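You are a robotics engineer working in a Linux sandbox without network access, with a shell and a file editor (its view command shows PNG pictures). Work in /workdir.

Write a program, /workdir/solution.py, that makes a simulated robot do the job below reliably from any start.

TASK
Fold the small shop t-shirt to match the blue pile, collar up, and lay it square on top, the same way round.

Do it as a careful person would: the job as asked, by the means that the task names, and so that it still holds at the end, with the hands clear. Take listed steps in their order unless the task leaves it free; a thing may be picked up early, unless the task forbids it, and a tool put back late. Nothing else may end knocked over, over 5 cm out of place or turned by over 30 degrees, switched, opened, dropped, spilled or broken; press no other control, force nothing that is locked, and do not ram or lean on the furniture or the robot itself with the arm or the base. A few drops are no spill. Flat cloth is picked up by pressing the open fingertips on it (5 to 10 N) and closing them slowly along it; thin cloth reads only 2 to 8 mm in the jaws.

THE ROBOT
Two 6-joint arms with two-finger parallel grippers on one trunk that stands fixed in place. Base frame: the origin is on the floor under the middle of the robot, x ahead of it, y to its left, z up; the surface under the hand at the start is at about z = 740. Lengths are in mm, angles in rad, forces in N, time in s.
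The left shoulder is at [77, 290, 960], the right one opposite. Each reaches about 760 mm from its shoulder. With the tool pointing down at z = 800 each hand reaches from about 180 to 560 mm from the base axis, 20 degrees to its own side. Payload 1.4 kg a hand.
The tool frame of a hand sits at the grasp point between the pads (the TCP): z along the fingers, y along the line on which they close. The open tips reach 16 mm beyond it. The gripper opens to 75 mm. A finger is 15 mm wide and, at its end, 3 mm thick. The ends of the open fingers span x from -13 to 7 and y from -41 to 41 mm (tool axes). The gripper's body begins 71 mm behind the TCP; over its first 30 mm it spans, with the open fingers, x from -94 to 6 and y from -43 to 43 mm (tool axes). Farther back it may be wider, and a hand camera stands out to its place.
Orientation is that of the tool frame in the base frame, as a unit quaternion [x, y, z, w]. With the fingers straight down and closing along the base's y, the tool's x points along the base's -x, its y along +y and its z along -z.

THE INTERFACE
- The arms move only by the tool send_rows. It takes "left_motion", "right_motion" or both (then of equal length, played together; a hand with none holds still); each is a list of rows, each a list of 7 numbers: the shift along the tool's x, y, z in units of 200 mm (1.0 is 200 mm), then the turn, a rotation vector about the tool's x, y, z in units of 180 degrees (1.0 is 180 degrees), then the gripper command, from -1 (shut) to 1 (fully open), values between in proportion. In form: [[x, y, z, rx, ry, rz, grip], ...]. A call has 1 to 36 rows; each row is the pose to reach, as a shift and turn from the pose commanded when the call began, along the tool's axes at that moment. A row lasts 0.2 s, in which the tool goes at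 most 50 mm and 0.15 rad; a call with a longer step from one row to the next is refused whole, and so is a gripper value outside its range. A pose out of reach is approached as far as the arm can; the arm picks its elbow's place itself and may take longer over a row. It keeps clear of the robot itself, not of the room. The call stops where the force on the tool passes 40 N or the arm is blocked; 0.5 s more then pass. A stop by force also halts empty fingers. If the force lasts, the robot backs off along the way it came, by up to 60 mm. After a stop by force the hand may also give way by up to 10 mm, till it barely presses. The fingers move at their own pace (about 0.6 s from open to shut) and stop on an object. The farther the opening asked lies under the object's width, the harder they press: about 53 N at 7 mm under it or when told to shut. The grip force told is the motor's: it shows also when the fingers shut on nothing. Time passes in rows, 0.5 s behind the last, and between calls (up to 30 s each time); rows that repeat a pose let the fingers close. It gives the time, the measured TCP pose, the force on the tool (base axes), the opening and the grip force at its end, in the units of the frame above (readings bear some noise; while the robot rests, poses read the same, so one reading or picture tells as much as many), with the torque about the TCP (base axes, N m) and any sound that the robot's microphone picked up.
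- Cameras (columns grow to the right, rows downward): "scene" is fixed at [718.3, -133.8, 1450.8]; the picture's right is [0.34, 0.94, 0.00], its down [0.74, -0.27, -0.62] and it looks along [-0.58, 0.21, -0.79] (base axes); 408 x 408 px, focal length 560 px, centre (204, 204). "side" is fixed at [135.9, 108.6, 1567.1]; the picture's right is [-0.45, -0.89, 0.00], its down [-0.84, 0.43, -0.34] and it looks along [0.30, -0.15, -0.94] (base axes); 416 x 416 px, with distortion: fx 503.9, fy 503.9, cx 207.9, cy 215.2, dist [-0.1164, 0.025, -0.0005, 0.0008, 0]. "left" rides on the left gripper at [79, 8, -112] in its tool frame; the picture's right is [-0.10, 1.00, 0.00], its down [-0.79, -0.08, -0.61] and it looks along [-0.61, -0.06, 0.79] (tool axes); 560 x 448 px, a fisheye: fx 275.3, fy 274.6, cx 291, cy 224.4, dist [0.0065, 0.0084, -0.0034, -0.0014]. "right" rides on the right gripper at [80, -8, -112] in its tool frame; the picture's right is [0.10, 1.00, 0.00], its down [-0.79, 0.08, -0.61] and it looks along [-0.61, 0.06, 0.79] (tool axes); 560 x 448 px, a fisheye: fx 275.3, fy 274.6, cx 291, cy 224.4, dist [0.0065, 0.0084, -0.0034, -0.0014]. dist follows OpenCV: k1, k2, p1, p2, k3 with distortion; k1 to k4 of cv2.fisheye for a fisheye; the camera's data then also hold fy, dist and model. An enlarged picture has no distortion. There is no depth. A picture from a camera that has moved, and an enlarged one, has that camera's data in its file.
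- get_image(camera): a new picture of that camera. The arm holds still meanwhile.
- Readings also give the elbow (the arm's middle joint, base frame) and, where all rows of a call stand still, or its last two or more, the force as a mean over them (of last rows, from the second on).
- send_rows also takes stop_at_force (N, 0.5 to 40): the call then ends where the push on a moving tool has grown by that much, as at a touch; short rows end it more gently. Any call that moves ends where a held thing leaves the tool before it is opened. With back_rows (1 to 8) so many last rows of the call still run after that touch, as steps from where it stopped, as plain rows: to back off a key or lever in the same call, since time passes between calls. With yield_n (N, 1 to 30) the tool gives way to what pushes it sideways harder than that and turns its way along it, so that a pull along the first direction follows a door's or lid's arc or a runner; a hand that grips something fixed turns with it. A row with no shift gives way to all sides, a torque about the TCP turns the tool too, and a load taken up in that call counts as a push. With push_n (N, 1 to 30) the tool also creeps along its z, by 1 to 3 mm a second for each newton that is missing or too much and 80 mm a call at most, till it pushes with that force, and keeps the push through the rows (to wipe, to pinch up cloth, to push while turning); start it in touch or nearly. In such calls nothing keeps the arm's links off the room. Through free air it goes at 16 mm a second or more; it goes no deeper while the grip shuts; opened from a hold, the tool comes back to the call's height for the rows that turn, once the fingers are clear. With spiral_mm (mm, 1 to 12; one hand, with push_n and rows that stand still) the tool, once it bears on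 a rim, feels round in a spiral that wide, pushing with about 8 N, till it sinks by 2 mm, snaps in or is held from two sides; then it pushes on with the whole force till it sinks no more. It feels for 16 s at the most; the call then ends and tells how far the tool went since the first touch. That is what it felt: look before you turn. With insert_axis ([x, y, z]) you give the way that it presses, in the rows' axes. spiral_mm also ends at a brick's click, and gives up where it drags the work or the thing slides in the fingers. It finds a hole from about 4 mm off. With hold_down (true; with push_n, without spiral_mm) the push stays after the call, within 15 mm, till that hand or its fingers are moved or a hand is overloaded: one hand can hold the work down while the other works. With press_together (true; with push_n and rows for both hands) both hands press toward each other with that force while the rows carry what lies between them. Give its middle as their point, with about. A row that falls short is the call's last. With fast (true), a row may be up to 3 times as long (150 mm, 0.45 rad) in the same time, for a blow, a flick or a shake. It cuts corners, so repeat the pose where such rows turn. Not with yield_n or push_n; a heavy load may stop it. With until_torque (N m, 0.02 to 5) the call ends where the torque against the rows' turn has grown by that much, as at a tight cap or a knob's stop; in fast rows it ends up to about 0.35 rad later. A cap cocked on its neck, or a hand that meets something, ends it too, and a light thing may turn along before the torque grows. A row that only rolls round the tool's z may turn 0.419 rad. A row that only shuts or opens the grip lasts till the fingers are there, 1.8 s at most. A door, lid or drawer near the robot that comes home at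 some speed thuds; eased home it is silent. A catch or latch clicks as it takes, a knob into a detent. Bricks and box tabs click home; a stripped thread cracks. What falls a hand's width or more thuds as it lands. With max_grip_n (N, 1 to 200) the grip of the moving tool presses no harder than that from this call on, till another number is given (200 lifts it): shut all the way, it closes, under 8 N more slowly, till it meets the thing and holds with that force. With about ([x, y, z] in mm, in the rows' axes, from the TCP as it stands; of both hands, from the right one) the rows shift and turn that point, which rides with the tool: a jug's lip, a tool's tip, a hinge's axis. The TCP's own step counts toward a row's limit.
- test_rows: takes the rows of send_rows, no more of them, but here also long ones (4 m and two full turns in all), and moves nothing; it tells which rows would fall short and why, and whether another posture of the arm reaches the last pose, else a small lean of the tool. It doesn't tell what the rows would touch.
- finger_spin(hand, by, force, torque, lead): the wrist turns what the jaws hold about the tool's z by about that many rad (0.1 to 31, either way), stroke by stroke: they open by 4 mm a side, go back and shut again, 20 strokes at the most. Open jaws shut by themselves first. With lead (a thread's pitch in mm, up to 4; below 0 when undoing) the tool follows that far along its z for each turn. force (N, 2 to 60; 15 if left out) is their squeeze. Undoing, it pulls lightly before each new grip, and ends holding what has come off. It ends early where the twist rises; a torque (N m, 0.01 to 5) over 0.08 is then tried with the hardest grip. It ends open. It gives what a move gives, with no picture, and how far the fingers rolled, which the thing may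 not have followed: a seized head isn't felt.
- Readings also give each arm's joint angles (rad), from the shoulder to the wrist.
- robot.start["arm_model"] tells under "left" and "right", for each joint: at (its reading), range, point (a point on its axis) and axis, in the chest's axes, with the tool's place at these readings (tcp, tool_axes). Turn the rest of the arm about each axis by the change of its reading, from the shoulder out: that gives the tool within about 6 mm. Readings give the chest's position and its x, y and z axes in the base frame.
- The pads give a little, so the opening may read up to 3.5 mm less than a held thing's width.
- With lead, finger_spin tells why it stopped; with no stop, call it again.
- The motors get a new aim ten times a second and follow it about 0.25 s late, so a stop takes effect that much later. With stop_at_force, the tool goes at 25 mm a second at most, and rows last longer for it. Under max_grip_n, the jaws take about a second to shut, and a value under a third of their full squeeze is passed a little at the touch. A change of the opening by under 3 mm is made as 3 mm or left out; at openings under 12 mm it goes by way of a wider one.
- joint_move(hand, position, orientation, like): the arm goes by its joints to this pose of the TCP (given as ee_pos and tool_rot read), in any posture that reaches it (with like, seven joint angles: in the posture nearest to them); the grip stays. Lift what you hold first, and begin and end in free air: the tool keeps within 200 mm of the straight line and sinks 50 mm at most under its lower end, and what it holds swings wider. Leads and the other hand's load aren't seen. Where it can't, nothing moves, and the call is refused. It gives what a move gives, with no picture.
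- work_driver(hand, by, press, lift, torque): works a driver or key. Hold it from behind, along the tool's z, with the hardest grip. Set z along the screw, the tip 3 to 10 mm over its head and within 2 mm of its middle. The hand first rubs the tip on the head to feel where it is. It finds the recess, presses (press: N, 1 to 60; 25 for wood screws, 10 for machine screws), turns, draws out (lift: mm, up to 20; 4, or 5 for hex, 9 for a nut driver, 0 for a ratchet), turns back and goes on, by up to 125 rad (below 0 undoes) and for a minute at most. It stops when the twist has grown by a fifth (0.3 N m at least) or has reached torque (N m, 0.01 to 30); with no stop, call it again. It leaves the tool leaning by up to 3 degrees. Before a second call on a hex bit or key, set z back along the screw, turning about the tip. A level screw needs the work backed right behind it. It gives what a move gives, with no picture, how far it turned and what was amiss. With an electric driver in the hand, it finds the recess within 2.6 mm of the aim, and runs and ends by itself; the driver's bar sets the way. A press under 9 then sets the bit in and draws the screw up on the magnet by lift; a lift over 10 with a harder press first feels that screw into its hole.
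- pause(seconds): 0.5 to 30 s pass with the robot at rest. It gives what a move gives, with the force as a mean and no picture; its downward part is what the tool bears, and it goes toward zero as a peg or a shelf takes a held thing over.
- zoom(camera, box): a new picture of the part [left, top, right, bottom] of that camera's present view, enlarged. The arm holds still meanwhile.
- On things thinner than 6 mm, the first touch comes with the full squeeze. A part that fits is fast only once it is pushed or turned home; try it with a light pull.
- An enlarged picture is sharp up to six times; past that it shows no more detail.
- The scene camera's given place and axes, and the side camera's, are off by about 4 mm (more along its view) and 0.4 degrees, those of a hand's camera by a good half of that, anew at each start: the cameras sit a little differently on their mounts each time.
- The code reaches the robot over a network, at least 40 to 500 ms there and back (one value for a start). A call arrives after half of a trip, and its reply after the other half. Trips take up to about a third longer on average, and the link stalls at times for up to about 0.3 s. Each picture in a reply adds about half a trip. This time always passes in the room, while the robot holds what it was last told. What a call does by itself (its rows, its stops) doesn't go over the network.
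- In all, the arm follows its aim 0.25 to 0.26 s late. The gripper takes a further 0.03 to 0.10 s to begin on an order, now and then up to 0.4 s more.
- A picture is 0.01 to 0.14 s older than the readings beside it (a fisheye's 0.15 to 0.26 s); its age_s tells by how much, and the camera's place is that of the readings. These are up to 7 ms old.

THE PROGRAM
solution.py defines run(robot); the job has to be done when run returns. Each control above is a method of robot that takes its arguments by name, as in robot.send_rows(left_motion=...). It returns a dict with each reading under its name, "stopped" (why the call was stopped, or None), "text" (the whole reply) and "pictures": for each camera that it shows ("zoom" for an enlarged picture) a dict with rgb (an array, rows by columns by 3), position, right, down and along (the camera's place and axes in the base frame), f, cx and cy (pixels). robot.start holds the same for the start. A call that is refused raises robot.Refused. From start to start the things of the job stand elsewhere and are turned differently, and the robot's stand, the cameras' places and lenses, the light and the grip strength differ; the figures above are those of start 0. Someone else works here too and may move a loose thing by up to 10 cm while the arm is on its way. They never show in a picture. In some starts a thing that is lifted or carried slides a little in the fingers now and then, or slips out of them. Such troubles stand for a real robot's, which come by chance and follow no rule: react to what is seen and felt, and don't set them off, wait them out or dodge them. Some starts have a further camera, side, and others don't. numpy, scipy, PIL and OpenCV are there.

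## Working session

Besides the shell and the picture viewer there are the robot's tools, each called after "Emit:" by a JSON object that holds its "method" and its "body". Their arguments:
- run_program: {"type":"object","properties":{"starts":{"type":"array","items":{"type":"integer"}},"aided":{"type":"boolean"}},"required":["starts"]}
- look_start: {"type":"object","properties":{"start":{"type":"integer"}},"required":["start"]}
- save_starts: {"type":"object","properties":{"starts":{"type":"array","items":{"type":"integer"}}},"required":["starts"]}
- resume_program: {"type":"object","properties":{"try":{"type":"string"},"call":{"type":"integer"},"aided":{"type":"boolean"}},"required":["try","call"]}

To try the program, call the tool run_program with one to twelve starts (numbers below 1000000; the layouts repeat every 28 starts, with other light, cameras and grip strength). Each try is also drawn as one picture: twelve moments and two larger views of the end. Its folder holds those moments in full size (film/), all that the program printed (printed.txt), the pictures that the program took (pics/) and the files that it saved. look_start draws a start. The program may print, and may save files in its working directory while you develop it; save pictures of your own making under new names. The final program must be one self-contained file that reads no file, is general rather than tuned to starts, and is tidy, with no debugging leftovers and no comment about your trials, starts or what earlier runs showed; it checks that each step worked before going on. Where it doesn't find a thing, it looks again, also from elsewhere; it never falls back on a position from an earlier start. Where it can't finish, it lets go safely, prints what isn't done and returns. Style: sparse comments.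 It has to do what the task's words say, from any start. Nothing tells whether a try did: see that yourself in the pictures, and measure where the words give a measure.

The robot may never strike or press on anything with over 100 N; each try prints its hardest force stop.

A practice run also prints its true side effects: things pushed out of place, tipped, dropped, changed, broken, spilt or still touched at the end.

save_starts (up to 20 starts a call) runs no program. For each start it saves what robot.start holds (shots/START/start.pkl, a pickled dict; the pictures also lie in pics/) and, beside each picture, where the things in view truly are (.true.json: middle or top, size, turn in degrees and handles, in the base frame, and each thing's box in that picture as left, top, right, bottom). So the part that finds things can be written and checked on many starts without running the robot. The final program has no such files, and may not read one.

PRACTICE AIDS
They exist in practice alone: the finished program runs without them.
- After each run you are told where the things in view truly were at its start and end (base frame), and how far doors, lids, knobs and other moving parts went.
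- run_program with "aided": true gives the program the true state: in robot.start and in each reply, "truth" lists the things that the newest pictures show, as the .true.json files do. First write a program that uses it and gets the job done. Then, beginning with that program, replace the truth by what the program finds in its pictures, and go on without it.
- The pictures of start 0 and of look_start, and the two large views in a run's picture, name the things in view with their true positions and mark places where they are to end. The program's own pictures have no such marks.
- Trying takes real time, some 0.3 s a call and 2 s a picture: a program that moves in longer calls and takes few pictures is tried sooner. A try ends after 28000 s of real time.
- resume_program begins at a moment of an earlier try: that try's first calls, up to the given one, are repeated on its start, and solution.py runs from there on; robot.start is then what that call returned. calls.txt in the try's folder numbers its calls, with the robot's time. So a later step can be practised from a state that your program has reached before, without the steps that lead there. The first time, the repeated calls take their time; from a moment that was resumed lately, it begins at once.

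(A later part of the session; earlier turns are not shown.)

```bash
cd /workdir && cat src/d_job.py
```

```text
# Half the shirt's outline with the hem's corner folded in, and with the whole side folded in.
TUCKED = np.array([(0, 98), (277, 152), (257, 186), (350, 265), (440, 164), (490, 70), (503, 56), (490, 35), (485, 0)], float)
STRIP = np.array([(0, 100), (250, 105), (470, 105), (490, 70), (503, 56), (490, 35), (485, 0)], float)
FOLDED = (226, 204)
PILE_TOP = TABLE + 41
# A towed packet pivots about a point this far behind its middle.
AXLE = 62

T = dict(corner=(25, 168), corner_to=(25, 48), sleeve=(347, 249), sleeve_to=(378, -35), sleeve_apex=110, sleeve_yaw=25,
         shoulder=452, span=62, inset=8, land=42, sweep=55, slack=20, spot=108, skew=2, lean=33,
         climb=880, beyond=-3, drop=((130, 858, 12), (85, 838, 12), (45, 833, 10), (12, 826, 8)), last=(19, 5), depth=22)


def strip(left, right):
    """The outline of the shirt with both sides folded in, to these distances from its middle."""
    sides = (STRIP[:, 1] > 90)[:, None] * [0, 1]
    return joined(STRIP + sides * (left - 105), STRIP + sides * (right - 105))


class Job:
    """The steps of the job; self.shirt is the frame at the hem's middle, self.packet that of the folded shirt."""

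    def __init__(self, robot):
        self.hands = Hands(robot)
        self.arms = self.hands.arms
        self.mounts = {camera: np.zeros(6) for camera in robot.start["pictures"] if camera not in HANDS}
        self.halves = self.shirt = self.packet = self.size = self.pile = self.nearest = self.hem = None

    def outline(self):
        return joined(self.halves["left"], self.halves["right"])

    def glance(self, *hands):
        return [self.hands.view(h) for h in hands] + [self.hands.view(*mount) for mount in self.mounts.items()]

    def lookout(self, hand, centre, side=None, height=935):
        arm = self.arms[hand]
        p = at_height(centre, 0) + 150 * toward(90 * SIDE[hand] if side is None else side)
        p = at_height(arm.base, height) + toward(arm.bearing(p)) * np.clip(arm.distance(p), 260, 440)
        yaw = arm.bearing(p) + np.clip(wrap(heading(centre[:2] - p[:2]) - arm.bearing(p)), -105, 105)
        return p, attitude(yaw), 75

    def look(self, centre):
        self.hands.rise(850)
        self.hands.go({h: self.lookout(h, centre) for h in HANDS}, rest=1)
        return self.glance(*HANDS)

    def rest(self, hand):
        return np.array([320, 430 * SIDE[hand], 930]), attitude(-30 * SIDE[hand]), 75

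    def alone(self, hand, goal, rest=0):
        """Move one hand to its goal and the other out of its way."""
        self.hands.rise(830)
        self.hands.go({h: goal if h == hand else self.rest(h) for h in HANDS}, rest=rest)

    def search(self, outline, guess, turns=24):
        """Look for the cloth near its last place, then round it: its rough frame, and the views."""
        centre, views = guess(*(outline.min(0) + outline.max(0)) / 2), []
        for shift in ((0, 0, 0), (-80, 150, 0), (80, -150, 0)):
            views += self.look(centre + shift)
            chart = Map(views, CLOTH, 6, self.pile.place(rectangle(290, 270)))
            frame, score = chart.search(outline, guess.angle + np.arange(-turns, turns + 1, 4))
            if score > 0.4:
                return frame, views
        raise Failed("the shirt is not to be seen")

    def find_shirt(self):
        frame, views = self.search(self.outline(), self.shirt)
        self.shirt = Edges(views, radius=2).fit(self.outline, frame, 20)[0]

    def find_packet(self):
        frame, views = self.search(rectangle(*FOLDED), self.packet, 40)
        self.packet, self.size = Edges(views, radius=7, least_slope=-1).fit(rectangle, frame, 20, FOLDED, (20, 20))

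    def refit(self, views, shape, frame, spot, within, radius=0, size=()):
        """The frame, and the size parameters of the outline shape(*size), as these views show them round the spot."""
        at = Frame(frame(*spot), frame.angle)
        edges = Edges(views, radius=radius, spot=at.origin, within=within)
        at, size = edges.fit(lambda *s: shape(*s) - spot, at, 20, size, [15] * len(size))
        frame = Frame(at(-spot[0], -spot[1]), at.angle)
        if Map(views, CLOTH + radius, 5).agreement(frame.place(shape(*size)), at.origin, within) < 0.5:
            raise Missed("the shirt is not where it was")
        return frame, size

    def survey(self):
        """Find the shirt and the pile, and calibrate arms and cameras on the shirt's outline."""
        H = self.hands
        views = [H.view(h) for h in HANDS]
        for p, yaw, tilt, roll in (((480, 150, 900), -20, 15, 20), ((400, 300, 950), 90, 0, 0),
                                   ((420, 250, 955), -5, 10, -70), ((300, 400, 930), 20, 0, -60)):
            H.go({h: (np.array(p) * [1, SIDE[h], 1], attitude(yaw * SIDE[h], tilt, roll * SIDE[h]), 20) for h in HANDS}, rest=1)
            views += [H.view(h) for h in HANDS]
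        fixed = {camera: H.view(camera) for camera in self.mounts}
        views += fixed.values()
        frame, score = Map(views, CLOTH, 10).search(Shirt(None).outline(), range(-180, 180, 5))
        if score < 0.4:
            raise Missed("no flat shirt is to be seen")
        shirt = calibrate(Shirt(frame), views, self.arms)
        self.mounts = {camera: view.extra for camera, view in fixed.items()}
        self.shirt, self.halves = shirt.frame, dict.fromkeys(HANDS, shirt.half)
        covered = self.shirt.place(self.outline())
        self.pile, score = Map(views, PILE_TOP - 6, 8, covered).search(rectangle(244, 215), range(-90, 90, 6))
        if score < 0.25:
            raise Missed("no pile is to be seen")
        self.nearest = covered[:, 0].min() - 20

    def push_along(self, spots, shift, yaw):
        """Press on the cloth with open fingers, at a spot for each hand, and slide it."""
        H = self.hands

        def pose(hand, t, z):
            p = spots[hand] + shift * t
            return at_height(p, z), self.arms[hand].stance(p, yaw)
        H.rise(830)
        H.go({h: (*pose(h, 0, 850), 50) if h in spots else self.rest(h) for h in HANDS})
        H.go({h: pose(h, 0, CLOTH + 18) for h in spots})
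        H.press(spots, 5)
        shares = np.linspace(0, 1, int(np.linalg.norm(shift) / 45) + 2)[1:]
        H.slide({h: [pose(h, t, CLOTH) for t in shares] for h in spots}, 5)

    def centre(self):
        """Bring the shirt to where both arms reach across it."""
        S, outline = self.shirt, self.outline()
        rim = S.place(np.concatenate([np.linspace(a, b, 8) for a, b in zip(outline, np.roll(outline, 1, 0))]))

        def farthest(shift):
            return max(self.arms[h].distance(S(350, -30 * SIDE[h]) + shift) for h in HANDS)

        def gap(shift):
            return np.linalg.norm(np.maximum(np.abs(self.pile.local(rim + shift[:2])) - [122, 112], 0), axis=1).min()
        if farthest(np.zeros(3)) < 645:
            return
        room = max(rim[:, 0].min() - self.nearest, 0)
        shifts = [np.array([-dx, dy, 0.0]) for dx in (0, room / 2, room) for dy in range(-160, 161, 10)]
        shift = min((s for s in shifts if gap(s) >= min(25, gap(np.zeros(3)))),
                    key=lambda s: max(farthest(s), 600) + 0.15 * np.linalg.norm(s))
        if np.linalg.norm(shift) < 25:
            return
        lead, other = HANDS if shift[1] > 0 else HANDS[::-1]
        across = 55 * SIDE[lead] + 220 * np.sin(np.radians(S.angle)) * (S.angle * SIDE[lead] < 0)
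        self.push_along({lead: S(345, 170 * SIDE[lead]), other: S(125, across)}, shift, -15 * SIDE[lead])
        self.shirt = Frame(S.origin + shift[:2], S.angle)
        self.find_shirt()

    def pinch(self, goals, force):
        H = self.hands
        H.go({h: (at_height(p - 4 * toward(self.arms[h].bearing(p)), TABLE + 20), R) for h, (p, R) in goals.items()})
        H.settle(goals)
        H.press(goals, force)
        H.close(goals)

    def carry(self, paths, speed=120, rest=0):
        self.hands.follow(paths, speed, rest)
        self.hands.check_hold(paths)

    def flip(self, hand, spot, target, apex, swing=0):
        """Pinch the flat shirt at the spot and lay that over onto the target."""
        H, arm, S = self.hands, self.arms[hand], self.shirt
        spot, target = (np.array(p) * [1, SIDE[hand]] for p in (spot, target))
        Ra = arm.stance(S(*spot), S.angle)
        self.alone(hand, (S(*spot, 850), Ra, 36))
        H.go({hand: (S(*spot, TABLE + 45), Ra)}, rest=1)
        a, b = self.refit([H.view(hand)], self.outline, S, spot, 120)[0](*spot), S(*target)
        if np.linalg.norm(a - S(*spot)) > 35:
            raise Missed("the shirt is not where it was")
        Rb = arm.stance(b, S.angle - swing * SIDE[hand])
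        self.pinch({hand: (a, Ra)}, 7)
        clearance = np.clip((arm.distance(b) - 665) / 2, 0, 30)  # far out the hand lies so flat that its body nears the table
        self.carry({hand: [(at_height(a + (b - a) * (1 - np.cos(np.pi * t)) / 2, TABLE + 6 + clearance * t + apex * abs(np.sin(np.pi * t)) ** 1.3),
                            blend(Ra, Rb, t)) for t in np.arange(1, 9) / 8]})
        p = H.aim(hand)[0]
        away = p + 25 * unit(b - a) + 8 * UP
        H.follow({hand: [(p, Rb, 40), (p + 8 * UP, Rb), (away, Rb), (at_height(away, 835), Rb)]}, 120)

    def fold_corner(self, hand):
        self.flip(hand, T["corner"], T["corner_to"], 45)
        self.halves[hand] = TUCKED

    def fold_sleeve(self, hand):
        self.flip(hand, T["sleeve"], T["sleeve_to"], T["sleeve_apex"], T["sleeve_yaw"])
        self.halves[hand] = STRIP
        self.find_shirt()

    def draw_near(self):
        """Slide the upper half toward the robot till both hands reach the shoulders from above."""
        self.hem = self.shirt.origin
        for _ in range(3):
            S = self.shirt

            def farthest(shift):
                return max(self.arms[h].distance(S(446, 84 * SIDE[h]) + shift) for h in HANDS)
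            if farthest(np.zeros(3)) < 530:
                return
            shifts = [-length * toward(S.angle) for length in range(30, 260, 10)]
            shift = min(shifts, key=lambda s: max(farthest(s), 512) + 0.2 * np.linalg.norm(s))
            spot = S(max(225, 290 - S.origin[0] - shift[0]), 0)
            self.push_along({"right": spot}, shift, self.arms["right"].bearing(spot + shift / 2))
            self.shirt = Frame(S.origin + shift[:2], S.angle)
            self.find_shoulders()
        raise Failed("the shoulders stay out of reach")

    def find_shoulders(self):
        self.shirt = self.refit(self.look(self.shirt(400, 0)), strip, self.shirt, (420, 0), 170, 2, (105, 105))[0]

    def fold_down(self):
        """Lift the shoulders and lay them over onto the hem."""
        H, S = self.hands, self.shirt

        def both(F, u, z, lean, *opening):
            return {h: (F(u, apart * SIDE[h], TABLE + z), sideways(h, F.angle, 30, lean), *opening) for h in HANDS}

        def path(*points):
            return {h: [p[h] for p in points] for h in HANDS}
        H.rise(850)
        H.follow({h: [(S(430, 160 * SIDE[h], 880), sideways(h, S.angle, 30, 10), T["span"]),
                      (S(450, 88 * SIDE[h], 800), sideways(h, S.angle, 35))] for h in HANDS}, rest=1)
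        S, widths = self.refit([H.view(h) for h in HANDS], strip, S, (446, 0), 160, 2, (105, 105))
        self.pinch({h: (S(T["shoulder"], (width - T["inset"]) * SIDE[h]), sideways(h, S.angle, 35)) for h, width in zip(HANDS, widths)}, 8)
        apart, ahead = widths.mean() - T["inset"] + 2, heading(S(446, 0)[:2] - self.hem)
        F = Frame(self.hem + toward(ahead)[:2] * max(0, 262 + 1.6 * abs(ahead) - self.hem[0]), ahead)
        u, land = F.local(S(T["shoulder"], 0))[0], T["land"]
        F0, apart0 = F, apart
        for i, (spread, up, over) in enumerate(T["ways"]):
            apart = apart0 + spread
            first = [both(F, u + 5, 60, 15), both(F, max(u + 20, (u + 310) / 2), 150, 25)] if i == 0 else [both(F, 200, 215, 10), both(F, 255, 235, 20)]
            self.carry(path(*first, *[both(F0, *p) for p in up]), rest=1)
            F = self.refit(self.glance(*HANDS), strip, F, (0, 0), 170, 2, (105, 105))[0]
            self.carry(path(*[both(F, *p) for p in over]), rest=1)
            F = self.refit(self.glance(*HANDS), strip, F, (0, 0), 170, 2, (105, 105))[0]
        self.carry(path(both(F, land + 62, 105 - T["slack"] * 0.75, 0), both(F, land + 18, 50 - T["slack"] * 0.35, 0), both(F, land, 18, 0)), rest=1)
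        H.follow(path(both(F, land, 18, 0, 30), both(F, land - T["sweep"], 20, -5), both(F, land - T["sweep"] - 7, 110, -5)), 120)
        self.packet = Frame(F(108, 0), F.angle + 180)

    def find_pile(self):
        H, views = self.hands, []
        for side in (110, 180, -90):
            self.alone("right", self.lookout("right", self.pile(0, 0), side, 930), rest=1)
            views.append(H.view("right"))
        frame, score = Map(views, PILE_TOP - 6, 6, self.packet.place(rectangle(290, 270))).search(rectangle(244, 215), range(-90, 90, 4))
        edges = Edges(views, PILE_TOP - 15, 6, 0.2)
        frame = edges.fit(rectangle, frame, 30, FOLDED, (3, 3))[0]
        mark = print_place(views, frame, PILE_TOP - 2)
        if score < 0.3 or mark is None:
            raise Missed("the pile is not to be seen")
        frame = Frame(frame.origin, frame.angle + 90 * round(wrap(heading(-mark)) / 90))
        self.pile = edges.fit(rectangle, frame, 30, FOLDED, (3, 3))[0]

    def tow(self, start):
        """The frames that the packet passes when towed by its right side from start onto the pile, and the cost of that way."""
        P, t, best = Frame(self.pile.origin, self.pile.angle + T["skew"]), np.linspace(0, 1, 25), None
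        a, b = start(0, AXLE)[:2], P(0, AXLE)[:2]
        edge = min(self.nearest, P.place(rectangle(*FOLDED))[:, 0].min() - 15)
        for share in (0.15, 0.25, 0.35, 0.5):
            span = np.linalg.norm(b - a)
            knots = np.array([a, start(0, AXLE - 0.3 * span)[:2], P(0, AXLE + share * span)[:2], b])
            axles = np.c_[(1 - t) ** 3, 3 * t * (1 - t) ** 2, 3 * t * t * (1 - t), t ** 3] @ knots
            angles = heading((np.c_[(1 - t) ** 2, 2 * t * (1 - t), t * t] @ np.diff(knots, axis=0)).T) + 90
            way = [Frame(Frame(p, angle)(0, -AXLE), angle) for p, angle in zip(axles, angles)]
            bend = np.abs(wrap(np.diff(angles))) / np.linalg.norm(np.diff(axles, axis=0), axis=1)
            over = max(edge - F.place(rectangle(*self.size))[:, 0].min() for F in way)
            far = max(self.arms["right"].distance(F(0, -85)) for F in way) - 570
            cost = (np.max(bend * (1 + t[1:])) / 0.3) ** 2 + (max(over, 0) / 15) ** 2 + (max(far, 0) / 15) ** 2
            if best is None or cost < best[1]:
                best = way, cost
        return best

    def turn_round(self):
        """Press on the packet with both hands and turn it, stroke by stroke, till it is set to be towed to the pile."""
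        H = self.hands

        def room(F):
            """How far from the trunk the camera stays when the hand takes a packet that lies here."""
            return F(-80, -190)[0] - 215
        self.find_packet()
        y = max(self.pile.origin[1] + 450, -30)
        stages = [Frame((x, y), self.pile.angle + a) for x in (400, 420, 440) for a in range(-60, 61, 5)]
        stage = min(stages, key=lambda F: self.tow(F)[1] + max(20 - room(F), 0)
                    + self.arms["right"].strain(F(0, -115, 820), attitude(F.angle + 8, lean=T["lean"])))
        for _ in range(7):
            K = self.packet
            missing = wrap(stage.angle - K.angle)
            if abs(missing) < 14 and room(K) > 0:
                return
            strokes = np.ceil(abs(missing) / 64)
            by = missing / strokes + np.clip(missing / 4, -8, 8)
            shift = stage(0, 0) - K(0, 0)
            shift = unit(shift) * min(np.linalg.norm(shift), 45)
            radius = min((self.size / 2 - 32) / np.abs(toward(90 - by / 2 - K.angle)[:2]).clip(0.01))

            def pose(hand, t, z):
                a = 90 + by * (t - 0.5)
                p = K(0, 0) + shift * t + SIDE[hand] * (radius + 5 * min(1, 3 * t)) * toward(a)
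                return at_height(p, z), attitude(a - 90, (p[0] - 385) / 10, lean=-15 * SIDE[hand])
            H.follow({h: [(*pose(h, 0, 850), 0), pose(h, 0, TABLE + 28)] for h in HANDS})
            H.settle(HANDS)
            H.press(HANDS, 6)
            H.slide({h: [pose(h, t, CLOTH) for t in np.arange(1, 6) / 5] for h in HANDS}, 6)
            self.packet = Frame(K(0, 0) + shift, K.angle + missing / strokes)
            self.find_packet()
        raise Failed("the folded shirt does not turn")

    def scoop(self, hand):
        """Slip one finger under the packet's right side and shut the other on it; where it is then held, in its frame."""
        H = self.hands

        def before(z):
            R = attitude(self.packet.angle + 4, lean=T["lean"])
            return self.packet(T["spot"] - self.size[0] / 2, -self.size[1] / 2 - 10, TABLE + z) + 25.5 * R[:, 1], R, 48

        def far_side():
            return Edges(self.glance("left"), radius=7).reach(Frame(K.origin, K.angle + 90), (-80, 80), 60, 170)
        self.alone(hand, before(110))
        H.go({hand: before(50)}, rest=1)
        self.packet, self.size = self.refit([H.view(hand)], rectangle, self.packet, (-30, -100), 170, 7, self.size)
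        K = self.packet
        lay = far_side()
        log("  before", measure(H.robot.truth["shirt"])[1], H.robot.truth["shirt"]["centre"])
        H.go({hand: before(12)})
        H.settle([hand])
        H.press([hand], 3, 10, 14)
        H.skim(hand, toward(K.angle + 90), T["depth"])
        H.close([hand], -9 * UP, least=5.2)
        pushed = far_side()
        log("  after", measure(H.robot.truth["shirt"])[1], H.robot.truth["shirt"]["centre"])
        log("  grip", K.local(H.tip(hand)[0]).round(), "size", self.size, "far side", lay, pushed)
        return K.local(H.tip(hand)[0]) - [0, 0 if None in (lay, pushed) else pushed - lay]

    def stack(self):
        """Take the packet by its side and draw it up onto the pile."""
        H, hand = self.hands, "right"
        grip = self.scoop(hand)
        P, way = self.pile, self.tow(self.packet)[0]
        places = np.array([F(*grip) for F in way])
        left = np.r_[np.cumsum(np.linalg.norm(np.diff(places, axis=0), axis=1)[::-1])[::-1], 0]
        profile = np.array([(0, PILE_TOP + T["last"][0], T["last"][1]), *T["drop"][::-1], (180, T["climb"], 15), (250, T["climb"] - 15, 22), (330, 800, 30)])

        def pose(back):
            z, lean = (np.interp(back, profile[:, 0], column) for column in profile.T[1:])
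            x, y, angle = (np.interp(-back, -left, column) for column in (*places.T[:2], [F.angle for F in way]))
            return np.array([x, y, z]) + T["beyond"] * toward(P.angle - 90) * max(0, 1 - back / 180), attitude(angle, 8, lean=lean)
        self.carry({hand: [pose(back) for back in (*np.arange(left[0] - 15, 270, -50), 250)]}, rest=1)
        H.view(hand)
        for back in (215, 180, *profile[len(T["drop"])::-1, 0]):
            H.creep(hand, *pose(back))
        H.settle([hand])
        H.check_hold([hand])
        H.view(hand)
        p, R = H.tip(hand)
        away = p + 50 * toward(P.angle - 90)
        H.send({hand: [(H.command[hand], 30)] * 2})
        H.follow({hand: [(away, attitude(P.angle, 12)), (away + 90 * UP, attitude(P.angle, 12), 50)]}, 100)

    def check(self):
        for side in (-90, 180, 110):
            self.alone("right", self.lookout("right", self.pile(0, 0), side, 940), rest=1)
            self.hands.view("right")

    def clear(self):
        """Let go and lift both hands."""
        H = self.hands
        H.send({h: [(H.command[h], max(H.opening[h], 40))] * 3 for h in HANDS})
        H.rise(880)
        for hand in HANDS:
            H.reset(hand)

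    def steps(self):
        """Each step's name, the step, and how to get its bearings again after a miss."""
        sides = [(f"fold the {hand} {part} in", partial(step, hand), self.find_shirt)
                 for hand in HANDS[::-1] for part, step in (("side", self.fold_corner), ("sleeve", self.fold_sleeve))]
        return [("find the shirt and the pile", self.survey, lambda: None),
                ("bring the shirt into reach", self.centre, self.find_shirt),
                *sides,
                ("draw the shoulders near", self.draw_near, self.find_shirt),
                ("fold the shirt in half", self.fold_down, self.find_shoulders),
                ("find the pile's collar", self.find_pile, lambda: None),
                ("turn the shirt round", self.turn_round, lambda: None),
                ("lay it on the pile", self.stack, self.find_packet),
                ("check it", self.check, lambda: None)]

    def attempt(self, step, recover):
        for tried in range(3):
            try:
                if tried:
                    self.clear()
                    recover()
                return step()
            except Missed as miss:
                reason = miss
        raise reason
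```

```bash
cd /workdir && cat src/dbg.py src/f1.py build.py sum.sh st.py
```

```text
import os, pickle, time, traceback
np.set_printoptions(precision=1, suppress=True, linewidth=170)
T0 = time.time(); LOGF = open("log.txt", "w"); REC = []; TAG = ["start"]
def log(*a): print(*a, file=LOGF, flush=True)
def variant():
    if "VAR" in os.environ: return int(os.environ["VAR"])
    return int(os.path.basename(os.getcwd())[:3]) - int(open("/workdir/base.txt").read())
def start_number(): return int(os.getcwd().split("start")[1]) if "start" in os.getcwd() else 0
class Spy:
    def __init__(s, r): s.r = r; s.start = r.start; s.Refused = r.Refused; s.n = 0; s.truth = {}; s.note(r.start)
    def note(s, o):
        for t in o.get("truth") or []:
            s.truth["shirt" if "small" in t["name"] else "pile%d" % (t["centre"][2] > 760)] = t
    def __getattr__(s, name):
        def call(**k):
            o = getattr(s.r, name)(**k); s.n += 1
            if o.get("pictures"): s.note(o)
            if o.get("stopped"): log("  !!", s.n, o["stopped"][:200])
            ex = [l for l in o["text"].split("\n") if l and not l.startswith(("left_", "right_", "time_s", "chest", "stopped", "taken", "pictures", "stops so far")) and "joints allow" not in l]
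            if ex and name != "get_image": log("  >>", s.n, ex)
            return o
        return call
def fr(F): return None if F is None else f"({F.origin[0]:.0f},{F.origin[1]:.0f})@{F.angle:.1f}"
def show(H, tag, hs=HANDS):
    for h in hs:
        p, R = H.tip(h); g, G = H.aim(h); c = H.arms[h].tip(H.command[h])[0]
        log(f"  {tag} #{H.robot.n} t={H.state['time_s']:.0f}/{time.time()-T0:.0f} {h[0]} tip={p.round()} err={(p-g).round()} cmd={(c-p).round()} rerr={np.degrees(turn_between(G,R)).round()} F={np.array(H.state[h+'_contact_force']).round()} w={H.width(h)}")
def after(cls, name, f):
    old = getattr(cls, name)
    def new(s, *a, **k):
        try: r = old(s, *a, **k)
        except Exception as e: f(s, e, *a); raise
        f(s, r, *a); return r
    setattr(cls, name, new)
def _view(H, v, cam, *_):
    if isinstance(v, Exception): return
    REC.append(dict(tag=TAG[0], cam=cam, picture={**v.picture, "rgb": cv2.imencode(".jpg", v.picture["rgb"], [1, 95])[1]}, view=v, n=H.robot.n, truth=dict(H.robot.truth)))
def dump():
    pickle.dump([{**{k: x for k, x in r.items() if k != "view"}, "position": r["view"].position, "axes": r["view"].axes} for r in REC], open("rec.pkl", "wb"))
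after(Hands, "view", _view)
after(Hands, "press", lambda H, r, hs, *a: show(H, f"press {r or ''}", hs))
after(Job, "clear", lambda J, r: log("  CLEAR", r or ""))
after(Hands, "creep", lambda H, r, h, *a: log("  creep", (H.tip(h)[0] - H.aim(h)[0]).round(), r or ""))
_mi = Missed.__init__
def _init(s, *a): _mi(s, *a); log("  MISSED", str(a[0])[:120])
Missed.__init__ = _init
after(Hands, "settle", lambda H, r, hs, *a: TAG[0] == "10" and show(H, "settle", hs))
after(Hands, "close", lambda H, r, hs, *a: show(H, f"close {r or ''}", hs))
after(Hands, "slide", lambda H, r, p, *a: log("  slide", [(p[h][-1][0][:2].round(), (H.aim(h)[0] - p[h][-1][0])[:2].round()) for h in p]))
after(Job, "carry", lambda J, r, p, *a: show(J.hands, "carry", p))
after(Job, "refit", lambda J, r, v, o, F, spot, *a: log(f"  refit pic{len(REC)}", spot, F(*spot)[:2].round(), "->", r if isinstance(r, Exception) else f"{F.local(r[0](*spot)).round()-spot} {r[0].angle-F.angle:.1f} {r[1].round()}"))
after(Map, "agreement", lambda M, r, *a: log(f"  agree {r:.2f}"))
after(Map, "search", lambda M, r, *a: log(f"  search {fr(r[0])} {r[1]:.2f}"))
after(Job, "find_packet", lambda J, r: log(f"  packet pic{len(REC)}", fr(J.packet), J.size))
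_leg = Hands.leg
def leg(arm, start, tip, R, opening=None):
    s = arm.strain(np.array(tip, float), R)
    if s > 6: log("  strain", round(s, 1), np.array(tip).round(), "q", np.degrees(arm.solve(np.array(tip, float), R)).round())
    return _leg(arm, start, tip, R, opening)
Hands.leg = staticmethod(leg)
def save_state(J, k):
    pickle.dump(dict(n=J.hands.robot.n, err={h: J.arms[h].error for h in HANDS}, hands={a: getattr(J.hands, a) for a in ("command", "goal", "opening")},
                     job={a: (("F", x.origin, x.angle) if isinstance(x, Frame) else x) for a, x in J.__dict__.items() if a not in ("hands", "arms")}), open(f"state{k}.pkl", "wb"))
    if k == 0: pickle.dump(J.hands.robot.start, open("start.pkl", "wb"))
def load_state(robot, run, k):
    spy = Spy(robot); spy.start = {**pickle.load(open(f"/workdir/runs/{run}/start.pkl", "rb")), **{a: x for a, x in robot.start.items() if a != "pictures"}}
    J = Job(spy); d = pickle.load(open(f"/workdir/runs/{run}/state{k}.pkl", "rb"))
    for h in HANDS: J.arms[h].error = d["err"][h]
    J.hands.__dict__.update(d["hands"])
    J.__dict__.update({a: Frame(*x[1:]) if isinstance(x, tuple) and x[0] == "F" else x for a, x in d["job"].items()})
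    return J
def play(J, first=0, last=99):
    for k, (name, step, recover) in enumerate(J.steps()):
        if not first <= k <= last: continue
        TAG[0] = f"{k}"; log(f"== {k} {name}")
        try: J.attempt(step, recover)
        except Exception as e:
            log("FAILED", traceback.format_exc()[-400:]); print("failed", name, repr(e))
            TAG[0] = "fail"; J.glance(*HANDS); J.clear(); J.look(J.hands.tip("left")[0] * [1, 0, 1]); dump(); return
        log(f"-- {k} call {J.hands.robot.n} t={J.hands.state['time_s']:.0f}/{time.time()-T0:.0f} pics {len(REC)} shirt", fr(J.shirt), "packet", fr(J.packet), "pile", fr(J.pile))
        t = J.hands.robot.truth.get("shirt")
        if t and 3 <= k <= 5: log("   truth", t["top_z"], J.shirt.local(np.array(t["own_corners"] + [t["neck"]])).round().ravel())
        if t and k == 11: log("   FINAL", final(J.hands.robot.truth))
        save_state(J, k); dump()
def measure(t):
    """Truth of a folded shirt in its own frame."""
    c = np.array(t["corners"])[:, :2]; neck = np.array(t["neck"][:2]); mid = c.mean(0)
    m = (c + np.roll(c, -1, 0)) / 2; k = np.linalg.norm(m - neck, axis=1).argmin()
    a = heading(m[k] - m[k - 2]); F = Frame(mid, a)
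    return F, f"true {fr(F)} size {np.linalg.norm(m[k]-m[k-2]):.0f}x{np.linalg.norm(m[k-1]-m[k-3]):.0f} neck {F.local(neck).round()} hem {F.local(np.array(t['own_corners'])[:2]).round().ravel()} z {t['centre'][2]:.0f} top {t['top_z']:.0f}"
after(Job, "find_packet", lambda J, r: "shirt" in J.hands.robot.truth and log("  ", measure(J.hands.robot.truth["shirt"])[1]))

def final(tr):
    t, p = tr["shirt"], tr["pile1"]; P = Frame(p["centre"], p["yaw"] + 90); F, txt = measure(t); c = P.local(np.array(t["corners"]))
    return f"pile {fr(P)} off {P.local(F.origin).round()} turn {wrap(F.angle - P.angle):.0f} u {c[:,0].min():.0f}..{c[:,0].max():.0f} v {c[:,1].min():.0f}..{c[:,1].max():.0f} {txt}"

def run(robot):
    k = [0, 1, 2, 3, 5, 7, 8, 14, 15, 18, 19, 22].index(start_number() % 28) if start_number() else variant()
    low = ((322, 228, 35), (318, 203, 30)), ((255, 208, 20), (200, 198, 10), (150, 150, 5))
    high = ((305, 270, 35), (255, 243, 20)), ((200, 203, 10), (150, 150, 5))
    T.update(ways=[(0, *low), (0, *high), (16, *high), (16, *low)])
    T.update([dict(), dict(drop=((130, 874, 12), (85, 862, 10), (45, 840, 8), (20, 822, 5)))][k % 2])
    log("late", k % 2)
    play(Job(Spy(robot)))
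import sys
# usage: build.py part part ...
open('solution.py','w').write(''.join(open(f'src/{f}.py').read() for f in ['a_base','b_view','c_hands','d_job','dbg']+sys.argv[1:]))
date; for d in runs/$1_*; do echo ${d##*t} $(head -1 $d/log.txt) $(grep -h FINAL $d/log.txt | sed 's/.*off/off/; s/true[^ ]* [^ ]*//; s/hem.*z/z/'); grep -h -E 'MISSED|FAILED|>>' $d/log.txt | cut -c1-120; done
# st.py RUN stage [starts]: overhead mosaics of a stage for all starts of a run
from ov import *
run,stage=sys.argv[1:3]; ims=[]; cols=4
for d in sorted(glob.glob(f'/workdir/runs/{run}_*')):
    n=d.split('start')[1]
    if sys.argv[3:] and n not in sys.argv[3:]: continue
    R=pickle.load(open(d+'/rec.pkl','rb')); name=os.path.basename(d)
    def of(tag): return [r for r in R if r['tag']==str(tag)]
    def hands(rs): return [load(r) for r in rs if r['cam'] in HANDS]
    try:
      if stage=='strip':
        im=orth(hands(of(5))[-2:],state(name,5)['shirt'],748,(-25,525,-140,140),1.0); cols=6
      elif stage=='side':
        im=orth(hands(of(3))[-1:],state(name,3)['shirt'],748,(-25,525,-140,140),1.0); cols=6
      elif stage=='packet':
        im=orth(hands(of(9))[:2],state(name,7)['packet'],760,(-160,160,-150,150),.8)
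      elif stage=='turned':
        im=orth(hands(of(9))[-2:],state(name,9)['packet'],760,(-160,160,-150,150),.8)
      elif stage=='end':
        p=R[-1]['truth']['pile1'] if 'pile1' in R[-1]['truth'] else None
        F=Frame(p['centre'],p['yaw']+90) if p else state(name,8)['pile']
        im=orth(hands(of(11)),F,795,(-170,170,-170,170),.85,0)
        cv2.rectangle(im,(int((170-107.5)/.85),int((170-122)/.85)),(int((170+107.5)/.85),int((170+122)/.85)),(0,255,255),1)
      else:
        tag,k=stage.split(':'); im=raw(of(tag)[int(k)],330)
    except Exception as e: print(n,repr(e)); im=np.zeros((50,50,3),np.uint8)
    ims.append(label(im,f'{n} L{int(n)%28} '+open(d+'/log.txt').readline().strip()[:40]))
sheet(ims,cols)
```

```bash
cd /workdir && sh sum.sh 042; python3 st.py 042 packet && cp v/t.png v/p42.png; python3 st.py 042 end && cp v/t.png v/e42.png
```

```text
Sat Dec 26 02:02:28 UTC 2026
476 late 0 off [-21. 7.] turn 1 u -124..90 v -104..122 size 202x215 neck [106. -11.] z 796 top 829
  MISSED stopped in row 5 (left hand): the held thing left the tool; the commanded pose is now the measured one
  MISSED the finger does not slide under the cloth
477 late 1 off [-13. 15.] turn -3 u -126..95 v -95..118 size 205x203 neck [112. -16.] z 796 top 832
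478 late 0 off [-12. -5.] turn -6 u -122..100 v -125..108 size 210x213 neck [110. -12.] z 797 top 828
479 late 1 off [-3. 10.] turn -6 u -103..91 v -132..133 size 178x233 neck [100. -20.] z 791 top 823
481 late 0 off [-5. 8.] turn -3 u -117..107 v -104..117 size 210x210 neck [107. -5.] z 795 top 823
483 late 1 off [-19. 24.] turn 1 u -132..99 v -86..139 size 220x207 neck [119. 8.] z 792 top 815
484 late 0 off [-4. 4.] turn -9 u -119..109 v -129..114 size 207x213 neck [120. -17.] z 796 top 827
490 late 1 off [-26. 25.] turn 4 u -134..79 v -80..140 size 203x206 neck [103. 3.] z 795 top 827
491 late 0 off [-3. 3.] turn -5 u -110..110 v -122..111 size 202x210 neck [120. -24.] z 795 top 821
  MISSED stopped in row 5 (right hand): the held thing left the tool; the commanded pose is now the measured one
494 late 1
  MISSED stopped in row 5 (left hand): the held thing left the tool; the commanded pose is now the measured one
  >> 271 ["right hand out of reach, approached as far as the arm can: row 18 (row 18: the arm would meet the robot's bod
  MISSED a pose was out of reach
  >> 273 ["right hand out of reach, approached as far as the arm can: row 1 (row 1: the arm would meet the robot's body;
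  MISSED a pose was out of reach
  >> 283 ["right hand out of reach, approached as far as the arm can: row 20 (row 20: the arm would meet the robot's bod
  MISSED a pose was out of reach
FAILED llow({h: [g] for h, g in goals.items()}, speed, rest)
495 late 0 off [-3. 8.] turn -7 u -101..107 v -125..126 size 194x227 neck [107. -40.] z 794 top 822
498 late 1 off [-2. 5.] turn -1 u -112..107 v -106..114 size 215x217 neck [113. 1.] z 794 top 820
```

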